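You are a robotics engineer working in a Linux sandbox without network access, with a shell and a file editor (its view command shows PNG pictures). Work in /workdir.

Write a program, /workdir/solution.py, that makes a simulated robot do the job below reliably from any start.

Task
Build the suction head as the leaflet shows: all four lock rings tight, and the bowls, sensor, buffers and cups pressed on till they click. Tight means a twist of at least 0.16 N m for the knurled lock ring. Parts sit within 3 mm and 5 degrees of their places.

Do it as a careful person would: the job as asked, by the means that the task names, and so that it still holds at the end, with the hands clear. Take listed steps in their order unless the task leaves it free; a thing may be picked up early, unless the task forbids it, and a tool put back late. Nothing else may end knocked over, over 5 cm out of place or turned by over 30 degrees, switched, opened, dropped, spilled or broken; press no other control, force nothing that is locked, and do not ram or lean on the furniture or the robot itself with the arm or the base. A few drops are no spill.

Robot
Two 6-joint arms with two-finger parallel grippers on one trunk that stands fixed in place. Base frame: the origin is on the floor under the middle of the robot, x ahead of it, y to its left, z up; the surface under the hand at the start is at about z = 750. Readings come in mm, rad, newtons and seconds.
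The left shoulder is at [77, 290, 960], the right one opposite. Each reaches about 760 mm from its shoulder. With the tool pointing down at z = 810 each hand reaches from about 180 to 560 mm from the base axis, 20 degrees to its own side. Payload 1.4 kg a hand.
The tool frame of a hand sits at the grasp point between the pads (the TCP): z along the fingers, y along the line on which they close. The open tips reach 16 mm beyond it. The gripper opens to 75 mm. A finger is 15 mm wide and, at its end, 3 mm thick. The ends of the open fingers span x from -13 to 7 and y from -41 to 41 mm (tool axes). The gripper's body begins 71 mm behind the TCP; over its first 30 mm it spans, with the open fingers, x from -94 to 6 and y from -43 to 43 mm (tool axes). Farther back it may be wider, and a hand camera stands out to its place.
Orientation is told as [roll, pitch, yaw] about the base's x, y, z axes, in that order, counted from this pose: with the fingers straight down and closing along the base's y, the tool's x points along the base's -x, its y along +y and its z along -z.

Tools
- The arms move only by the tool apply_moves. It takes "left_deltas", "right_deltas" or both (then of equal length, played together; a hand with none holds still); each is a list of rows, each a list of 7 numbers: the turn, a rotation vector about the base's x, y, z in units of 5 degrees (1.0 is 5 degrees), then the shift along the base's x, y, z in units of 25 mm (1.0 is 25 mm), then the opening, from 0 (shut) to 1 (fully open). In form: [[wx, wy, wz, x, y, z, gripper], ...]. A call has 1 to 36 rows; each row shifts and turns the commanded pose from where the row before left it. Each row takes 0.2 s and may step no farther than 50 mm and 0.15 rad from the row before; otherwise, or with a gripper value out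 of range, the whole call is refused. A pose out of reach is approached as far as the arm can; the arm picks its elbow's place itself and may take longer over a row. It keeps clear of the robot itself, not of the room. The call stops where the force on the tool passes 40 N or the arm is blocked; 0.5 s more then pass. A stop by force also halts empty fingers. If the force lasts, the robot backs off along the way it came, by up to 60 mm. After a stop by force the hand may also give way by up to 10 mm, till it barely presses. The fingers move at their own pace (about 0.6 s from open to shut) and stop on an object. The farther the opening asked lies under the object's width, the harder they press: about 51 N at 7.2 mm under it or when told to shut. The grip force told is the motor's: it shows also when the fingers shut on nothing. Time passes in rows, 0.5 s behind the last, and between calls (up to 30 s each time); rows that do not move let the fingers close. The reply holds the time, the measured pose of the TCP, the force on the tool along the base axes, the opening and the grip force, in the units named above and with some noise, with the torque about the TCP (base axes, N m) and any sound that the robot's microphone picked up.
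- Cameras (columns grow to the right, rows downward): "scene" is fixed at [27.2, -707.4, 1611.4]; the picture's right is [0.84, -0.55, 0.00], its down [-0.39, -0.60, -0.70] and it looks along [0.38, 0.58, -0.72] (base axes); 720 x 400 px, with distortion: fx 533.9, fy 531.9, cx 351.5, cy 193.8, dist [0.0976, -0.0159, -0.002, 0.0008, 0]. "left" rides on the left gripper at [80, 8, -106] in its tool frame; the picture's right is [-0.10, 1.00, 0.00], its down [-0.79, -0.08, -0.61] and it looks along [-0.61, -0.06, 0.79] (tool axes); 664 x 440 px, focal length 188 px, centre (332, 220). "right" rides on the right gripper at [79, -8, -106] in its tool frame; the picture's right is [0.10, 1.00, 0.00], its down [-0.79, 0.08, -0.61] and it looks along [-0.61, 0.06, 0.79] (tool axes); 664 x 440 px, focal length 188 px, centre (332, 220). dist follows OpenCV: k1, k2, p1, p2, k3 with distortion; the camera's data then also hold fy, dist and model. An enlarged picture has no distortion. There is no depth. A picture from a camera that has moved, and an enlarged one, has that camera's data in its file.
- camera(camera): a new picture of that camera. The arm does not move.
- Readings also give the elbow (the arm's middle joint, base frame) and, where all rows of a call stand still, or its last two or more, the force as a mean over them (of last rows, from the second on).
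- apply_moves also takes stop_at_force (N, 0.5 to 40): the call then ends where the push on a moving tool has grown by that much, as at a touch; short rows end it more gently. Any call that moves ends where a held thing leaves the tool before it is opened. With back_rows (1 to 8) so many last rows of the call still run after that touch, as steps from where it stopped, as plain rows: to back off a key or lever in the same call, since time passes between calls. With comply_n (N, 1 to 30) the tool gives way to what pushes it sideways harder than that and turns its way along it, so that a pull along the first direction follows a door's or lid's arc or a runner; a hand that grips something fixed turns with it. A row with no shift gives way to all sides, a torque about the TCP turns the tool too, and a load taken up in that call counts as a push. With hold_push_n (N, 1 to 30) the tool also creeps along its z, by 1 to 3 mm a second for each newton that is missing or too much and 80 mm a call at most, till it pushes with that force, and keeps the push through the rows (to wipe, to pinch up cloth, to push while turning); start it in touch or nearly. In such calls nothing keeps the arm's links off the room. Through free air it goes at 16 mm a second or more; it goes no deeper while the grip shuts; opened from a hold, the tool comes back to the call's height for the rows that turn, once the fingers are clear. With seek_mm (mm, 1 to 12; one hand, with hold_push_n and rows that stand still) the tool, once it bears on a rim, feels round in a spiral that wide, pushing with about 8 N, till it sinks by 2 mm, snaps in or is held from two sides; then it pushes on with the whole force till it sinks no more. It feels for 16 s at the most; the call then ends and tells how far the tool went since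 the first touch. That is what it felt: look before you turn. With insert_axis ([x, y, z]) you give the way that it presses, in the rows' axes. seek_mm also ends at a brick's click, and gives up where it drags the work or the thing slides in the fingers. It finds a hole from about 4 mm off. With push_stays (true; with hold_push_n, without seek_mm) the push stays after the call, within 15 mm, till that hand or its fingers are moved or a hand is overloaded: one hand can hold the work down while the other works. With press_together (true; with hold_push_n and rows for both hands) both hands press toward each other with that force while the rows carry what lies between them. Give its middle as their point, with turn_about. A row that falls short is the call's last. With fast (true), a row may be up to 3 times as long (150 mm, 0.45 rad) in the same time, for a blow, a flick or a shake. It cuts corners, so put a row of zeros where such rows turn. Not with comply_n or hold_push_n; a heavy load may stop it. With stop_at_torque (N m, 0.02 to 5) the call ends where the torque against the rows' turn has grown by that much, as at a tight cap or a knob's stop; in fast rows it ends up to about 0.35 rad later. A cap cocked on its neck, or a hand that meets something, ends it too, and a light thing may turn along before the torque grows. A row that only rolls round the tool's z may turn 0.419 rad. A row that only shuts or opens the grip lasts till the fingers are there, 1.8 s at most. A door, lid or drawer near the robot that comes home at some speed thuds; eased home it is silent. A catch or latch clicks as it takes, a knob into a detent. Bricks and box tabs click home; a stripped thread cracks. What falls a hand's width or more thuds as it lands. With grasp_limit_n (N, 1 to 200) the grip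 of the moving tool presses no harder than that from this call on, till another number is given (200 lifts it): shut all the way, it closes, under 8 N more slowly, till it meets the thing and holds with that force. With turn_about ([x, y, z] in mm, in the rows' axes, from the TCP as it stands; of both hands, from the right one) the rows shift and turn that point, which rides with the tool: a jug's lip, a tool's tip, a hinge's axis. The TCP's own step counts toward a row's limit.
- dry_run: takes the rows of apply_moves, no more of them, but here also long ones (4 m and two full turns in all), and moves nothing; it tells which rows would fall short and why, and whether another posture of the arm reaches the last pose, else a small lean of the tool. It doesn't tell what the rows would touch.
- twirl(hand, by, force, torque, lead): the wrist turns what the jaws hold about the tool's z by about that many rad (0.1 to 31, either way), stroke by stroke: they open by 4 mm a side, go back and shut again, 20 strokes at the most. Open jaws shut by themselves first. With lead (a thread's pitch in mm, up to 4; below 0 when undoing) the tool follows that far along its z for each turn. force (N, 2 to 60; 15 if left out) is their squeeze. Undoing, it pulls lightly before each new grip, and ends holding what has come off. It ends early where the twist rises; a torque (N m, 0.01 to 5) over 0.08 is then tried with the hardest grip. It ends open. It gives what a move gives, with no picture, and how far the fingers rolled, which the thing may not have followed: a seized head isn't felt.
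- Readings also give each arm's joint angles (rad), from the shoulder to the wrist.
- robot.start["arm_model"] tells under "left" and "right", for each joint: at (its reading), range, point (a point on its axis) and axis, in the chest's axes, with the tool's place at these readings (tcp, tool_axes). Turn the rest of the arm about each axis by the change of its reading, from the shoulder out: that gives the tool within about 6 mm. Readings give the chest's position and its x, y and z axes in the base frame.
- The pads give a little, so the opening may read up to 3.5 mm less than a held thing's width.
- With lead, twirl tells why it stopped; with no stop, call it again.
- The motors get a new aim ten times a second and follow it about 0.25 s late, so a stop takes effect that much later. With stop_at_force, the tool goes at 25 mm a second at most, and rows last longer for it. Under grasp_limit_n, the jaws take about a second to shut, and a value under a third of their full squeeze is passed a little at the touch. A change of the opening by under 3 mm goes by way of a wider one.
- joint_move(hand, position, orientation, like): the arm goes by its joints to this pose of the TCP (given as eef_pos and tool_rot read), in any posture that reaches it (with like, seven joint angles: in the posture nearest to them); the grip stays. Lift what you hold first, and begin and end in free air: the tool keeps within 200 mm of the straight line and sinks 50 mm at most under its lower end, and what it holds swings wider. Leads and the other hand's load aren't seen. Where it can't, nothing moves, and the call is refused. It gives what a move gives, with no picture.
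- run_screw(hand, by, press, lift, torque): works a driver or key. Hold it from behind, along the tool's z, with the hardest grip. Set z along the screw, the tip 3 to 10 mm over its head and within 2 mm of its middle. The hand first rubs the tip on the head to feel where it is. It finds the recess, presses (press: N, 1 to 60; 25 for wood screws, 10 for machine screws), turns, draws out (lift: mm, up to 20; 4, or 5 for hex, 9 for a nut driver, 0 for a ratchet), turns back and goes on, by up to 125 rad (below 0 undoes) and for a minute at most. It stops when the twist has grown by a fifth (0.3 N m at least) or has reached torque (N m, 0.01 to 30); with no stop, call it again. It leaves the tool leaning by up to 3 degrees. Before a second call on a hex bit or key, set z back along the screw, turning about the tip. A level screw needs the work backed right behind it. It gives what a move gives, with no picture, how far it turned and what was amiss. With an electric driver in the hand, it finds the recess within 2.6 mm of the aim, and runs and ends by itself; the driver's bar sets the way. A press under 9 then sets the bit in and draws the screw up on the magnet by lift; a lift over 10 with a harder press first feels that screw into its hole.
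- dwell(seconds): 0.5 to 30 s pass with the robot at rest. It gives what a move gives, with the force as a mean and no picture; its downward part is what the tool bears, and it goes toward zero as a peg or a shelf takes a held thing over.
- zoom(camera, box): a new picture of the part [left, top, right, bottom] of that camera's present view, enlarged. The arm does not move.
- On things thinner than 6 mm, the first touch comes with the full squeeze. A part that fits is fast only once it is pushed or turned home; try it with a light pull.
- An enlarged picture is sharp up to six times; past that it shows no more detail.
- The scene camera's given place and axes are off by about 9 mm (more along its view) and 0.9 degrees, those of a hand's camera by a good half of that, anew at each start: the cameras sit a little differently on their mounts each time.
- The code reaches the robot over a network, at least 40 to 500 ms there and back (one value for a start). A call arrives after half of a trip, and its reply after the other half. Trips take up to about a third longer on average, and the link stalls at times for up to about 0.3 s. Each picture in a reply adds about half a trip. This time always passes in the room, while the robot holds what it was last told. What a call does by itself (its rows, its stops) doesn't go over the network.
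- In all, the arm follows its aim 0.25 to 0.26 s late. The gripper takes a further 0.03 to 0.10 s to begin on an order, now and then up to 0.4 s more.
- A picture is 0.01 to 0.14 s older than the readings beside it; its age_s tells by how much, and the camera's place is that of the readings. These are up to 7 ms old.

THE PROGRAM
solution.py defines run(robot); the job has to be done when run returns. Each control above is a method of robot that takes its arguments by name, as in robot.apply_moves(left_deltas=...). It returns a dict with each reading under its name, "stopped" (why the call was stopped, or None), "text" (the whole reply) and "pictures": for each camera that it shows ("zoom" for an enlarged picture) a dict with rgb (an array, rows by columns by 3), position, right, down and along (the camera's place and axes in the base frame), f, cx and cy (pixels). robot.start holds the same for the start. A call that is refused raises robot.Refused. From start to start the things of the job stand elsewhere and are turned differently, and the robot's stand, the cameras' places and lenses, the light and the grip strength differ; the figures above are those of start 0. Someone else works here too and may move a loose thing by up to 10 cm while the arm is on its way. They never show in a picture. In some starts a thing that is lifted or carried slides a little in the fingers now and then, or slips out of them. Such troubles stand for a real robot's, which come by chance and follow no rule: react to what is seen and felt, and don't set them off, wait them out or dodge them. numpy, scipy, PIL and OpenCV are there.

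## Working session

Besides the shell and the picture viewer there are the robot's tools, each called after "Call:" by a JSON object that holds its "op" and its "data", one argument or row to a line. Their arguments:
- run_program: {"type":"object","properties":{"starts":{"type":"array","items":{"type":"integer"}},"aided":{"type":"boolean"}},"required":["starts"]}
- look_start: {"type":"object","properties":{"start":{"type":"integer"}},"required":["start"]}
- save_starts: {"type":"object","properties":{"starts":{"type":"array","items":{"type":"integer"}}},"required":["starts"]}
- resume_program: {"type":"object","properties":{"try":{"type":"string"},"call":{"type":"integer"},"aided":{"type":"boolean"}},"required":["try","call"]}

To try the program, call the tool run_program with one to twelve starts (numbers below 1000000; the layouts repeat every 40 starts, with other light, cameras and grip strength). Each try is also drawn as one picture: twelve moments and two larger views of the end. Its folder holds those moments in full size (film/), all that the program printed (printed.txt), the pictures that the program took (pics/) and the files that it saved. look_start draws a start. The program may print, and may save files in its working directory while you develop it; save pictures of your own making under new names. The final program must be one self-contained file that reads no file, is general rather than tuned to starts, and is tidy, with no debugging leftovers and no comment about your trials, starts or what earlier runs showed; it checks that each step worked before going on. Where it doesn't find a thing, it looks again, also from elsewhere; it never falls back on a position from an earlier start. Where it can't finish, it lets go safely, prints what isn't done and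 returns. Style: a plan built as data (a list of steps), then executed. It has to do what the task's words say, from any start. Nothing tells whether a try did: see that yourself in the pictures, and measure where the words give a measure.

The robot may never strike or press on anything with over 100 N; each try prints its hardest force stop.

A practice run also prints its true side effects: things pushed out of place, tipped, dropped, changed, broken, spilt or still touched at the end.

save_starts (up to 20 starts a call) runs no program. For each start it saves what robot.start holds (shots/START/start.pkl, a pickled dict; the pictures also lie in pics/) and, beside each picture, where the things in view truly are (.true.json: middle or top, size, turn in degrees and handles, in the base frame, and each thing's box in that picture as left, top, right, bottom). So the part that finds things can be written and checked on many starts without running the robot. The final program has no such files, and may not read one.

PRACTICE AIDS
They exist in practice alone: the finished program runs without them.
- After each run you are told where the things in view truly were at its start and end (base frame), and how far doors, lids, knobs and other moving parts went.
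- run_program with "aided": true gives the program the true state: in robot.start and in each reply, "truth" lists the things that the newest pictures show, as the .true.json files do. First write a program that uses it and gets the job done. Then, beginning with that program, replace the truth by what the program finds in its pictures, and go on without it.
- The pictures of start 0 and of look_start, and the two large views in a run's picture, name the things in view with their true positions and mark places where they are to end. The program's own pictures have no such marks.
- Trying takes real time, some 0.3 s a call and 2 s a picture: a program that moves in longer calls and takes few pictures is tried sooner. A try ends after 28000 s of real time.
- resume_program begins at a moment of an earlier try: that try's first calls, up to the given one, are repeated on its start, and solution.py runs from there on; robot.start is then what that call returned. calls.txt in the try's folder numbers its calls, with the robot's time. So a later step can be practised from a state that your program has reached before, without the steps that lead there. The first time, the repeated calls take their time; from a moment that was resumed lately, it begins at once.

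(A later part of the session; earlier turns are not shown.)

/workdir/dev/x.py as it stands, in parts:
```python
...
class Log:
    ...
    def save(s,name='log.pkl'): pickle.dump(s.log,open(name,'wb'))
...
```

View /workdir/runs/035_start1007/film.png

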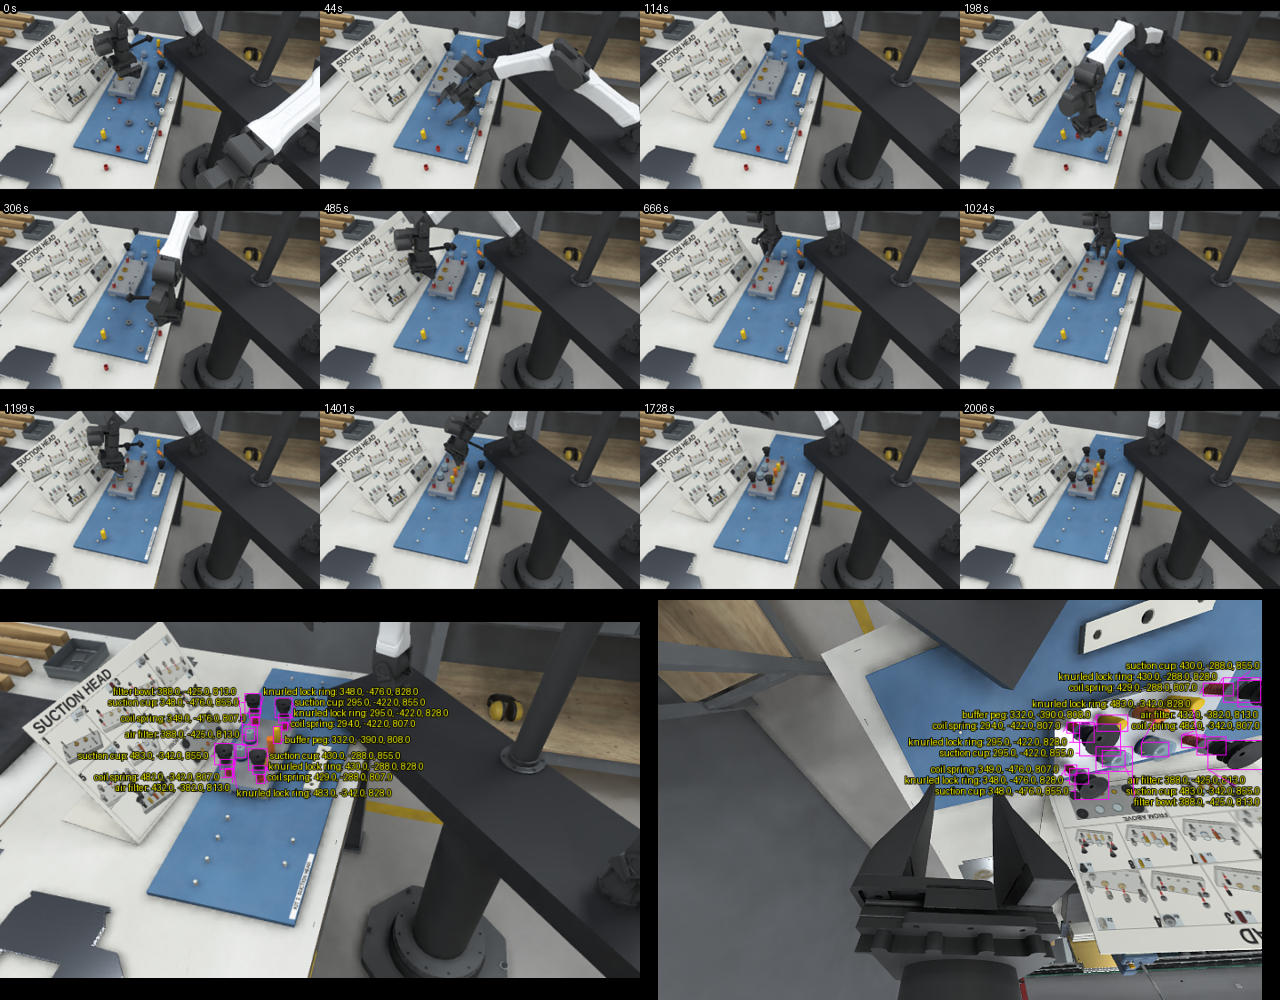

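```bash
cd /workdir && md5sum solution.py final_035.py && wc -l solution.py && ls -d runs/035_* && ls runs/035_start1002/film && for d in runs/035_start*; do echo "$d done=$(grep -c '^done' $d/printed.txt) notdone=$(grep -ci 'not done' $d/printed.txt)"; done
python - <<'E'
import glob
from PIL import Image, ImageDraw
ds=sorted(glob.glob('/workdir/runs/035_start*'))
ims=[]
for d in ds:
    f=sorted(glob.glob(d+'/film/*.png'))[-1]
    im=Image.open(f).convert('RGB'); ImageDraw.Draw(im).text((5,5),d.split('_')[-1],fill=(255,0,0)); ims.append(im); print(f,im.size)
w,h=ims[0].size
T=Image.new('RGB',(w*3,h*4))
for i,im in enumerate(ims): T.paste(im.resize((w,h)),((i%3)*w,(i//3)*h))
T.save('/workdir/tmp/ends_035.png')
E
```

```text
3a3804c3eebcb5a3ccfff02354bc57db  solution.py
3a3804c3eebcb5a3ccfff02354bc57db  final_035.py
2337 solution.py
runs/035_start1002
runs/035_start1007
runs/035_start1014
runs/035_start1018
runs/035_start1025
runs/035_start1028
runs/035_start1033
runs/035_start1034
runs/035_start1035
runs/035_start1037
00_0s.png
01_37s.png
02_114s.png
03_163s.png
04_236s.png
05_363s.png
06_499s.png
07_763s.png
08_901s.png
09_1056s.png
10_1303s.png
11_1466s.png
runs/035_start1002 done=24 notdone=0
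runs/035_start1007 done=24 notdone=0
runs/035_start1014 done=24 notdone=0
runs/035_start1018 done=24 notdone=0
runs/035_start1025 done=24 notdone=0
runs/035_start1028 done=24 notdone=0
runs/035_start1033 done=24 notdone=0
runs/035_start1034 done=24 notdone=0
runs/035_start1035 done=24 notdone=0
runs/035_start1037 done=24 notdone=0
/workdir/runs/035_start1002/film/11_1466s.png (640, 400)
/workdir/runs/035_start1007/film/11_2006s.png (640, 400)
/workdir/runs/035_start1014/film/11_1708s.png (640, 400)
/workdir/runs/035_start1018/film/11_1403s.png (640, 400)
/workdir/runs/035_start1025/film/11_1466s.png (640, 400)
/workdir/runs/035_start1028/film/11_1484s.png (640, 400)
/workdir/runs/035_start1033/film/11_1702s.png (640, 400)
/workdir/runs/035_start1034/film/11_1941s.png (640, 400)
/workdir/runs/035_start1035/film/11_1550s.png (640, 400)
/workdir/runs/035_start1037/film/11_1509s.png (640, 400)
```

View /workdir/tmp/ends_035.png

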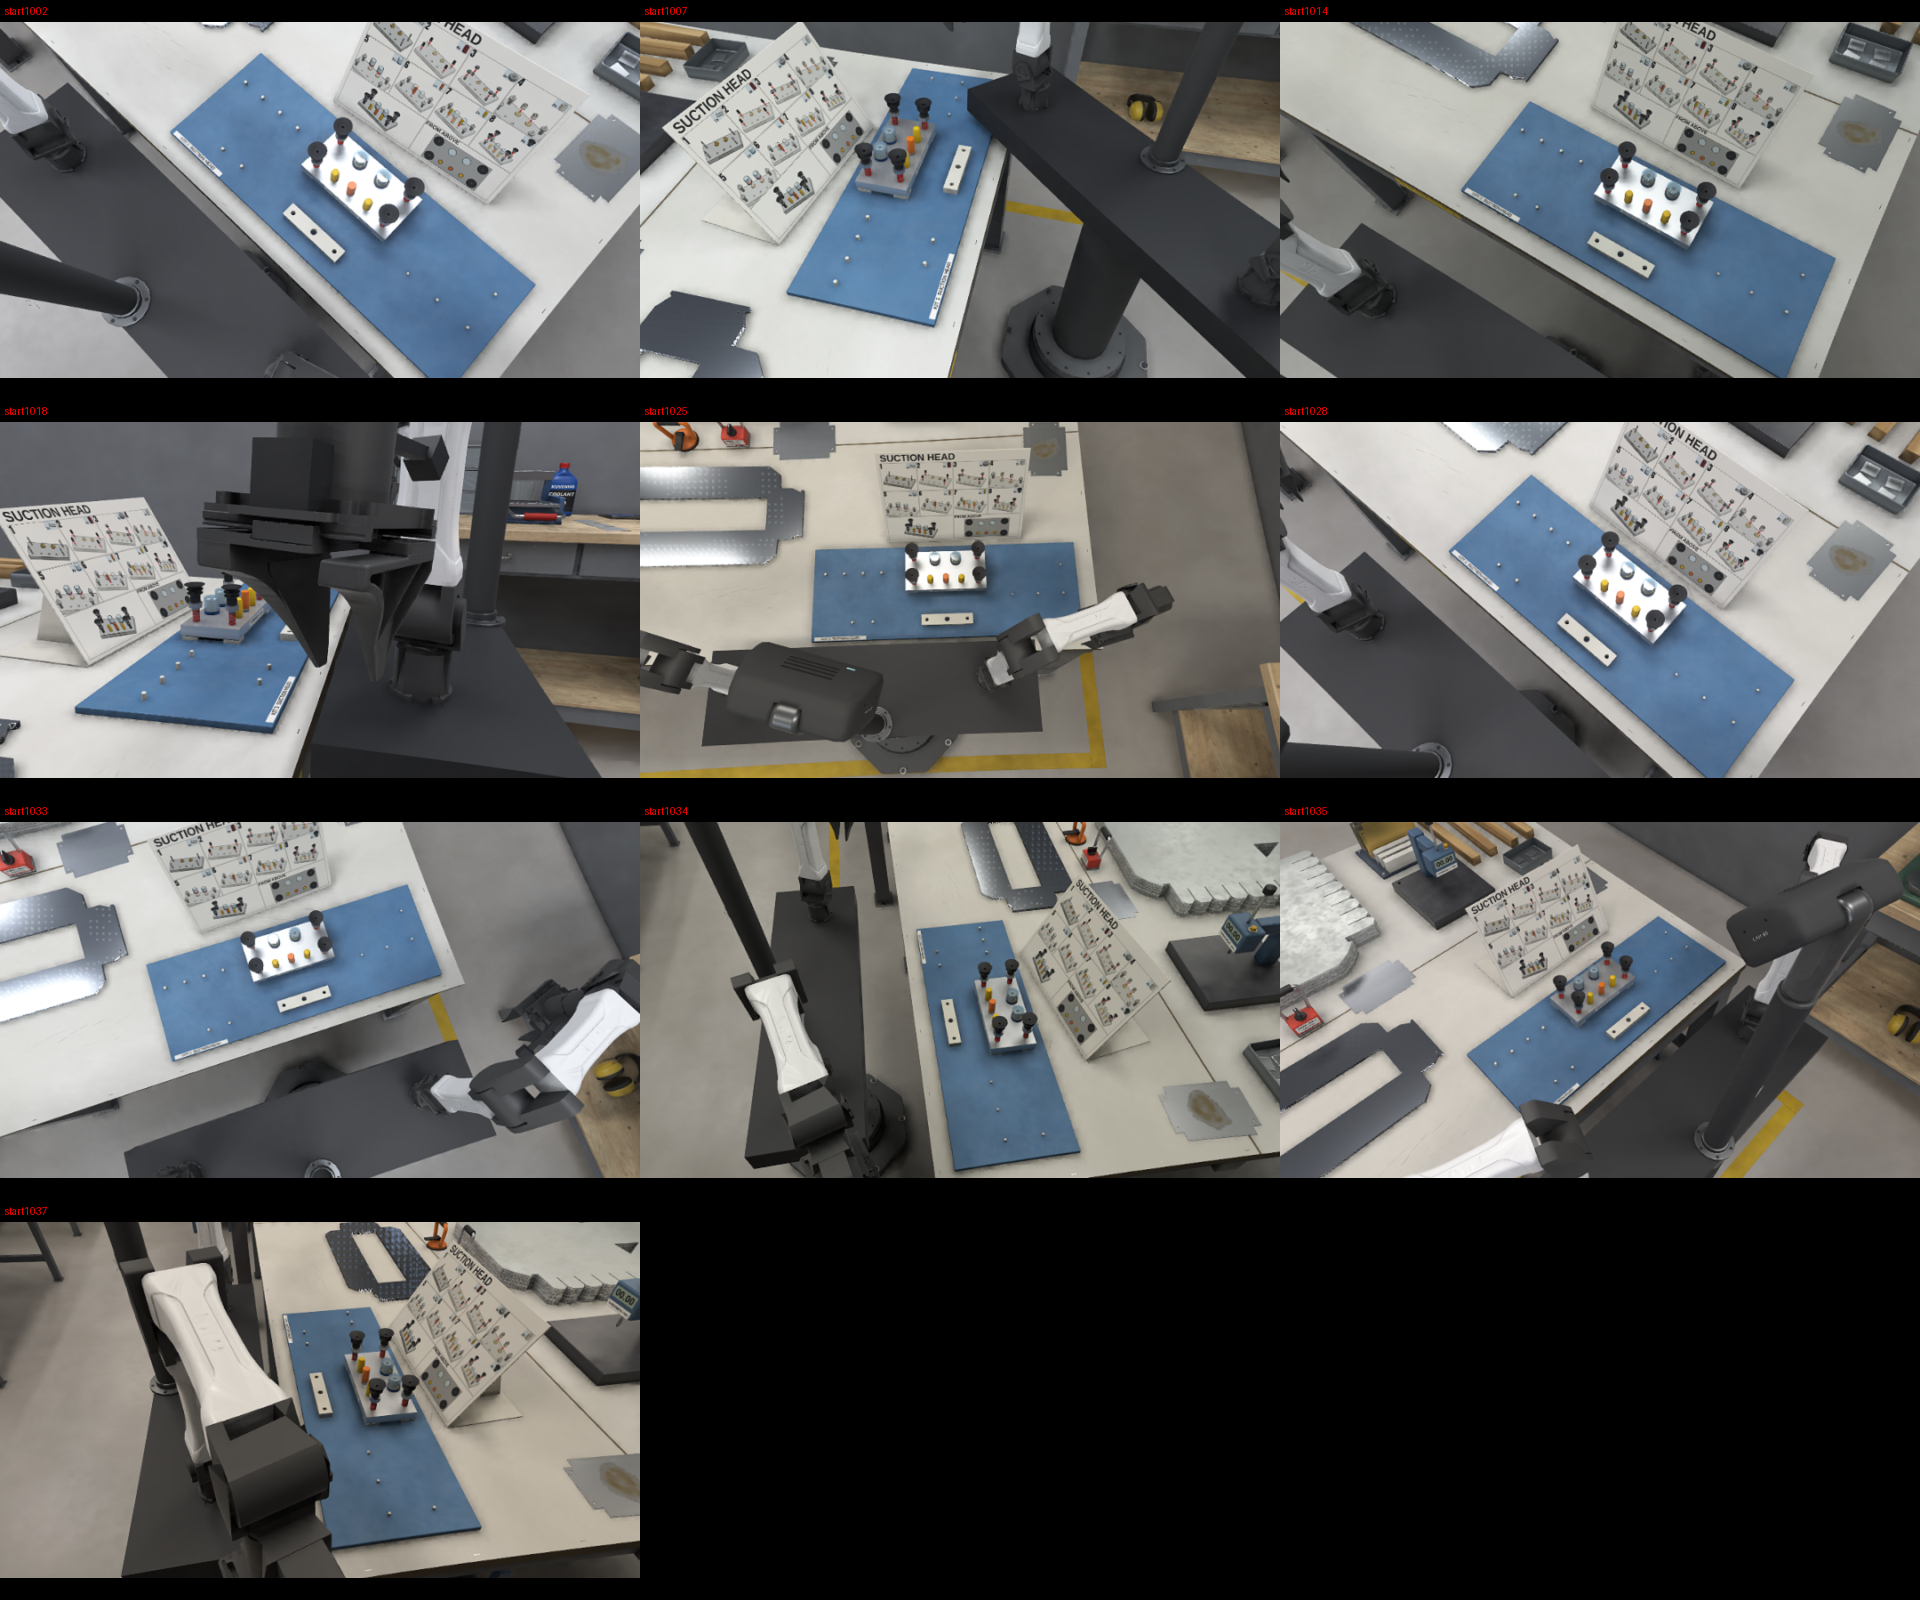

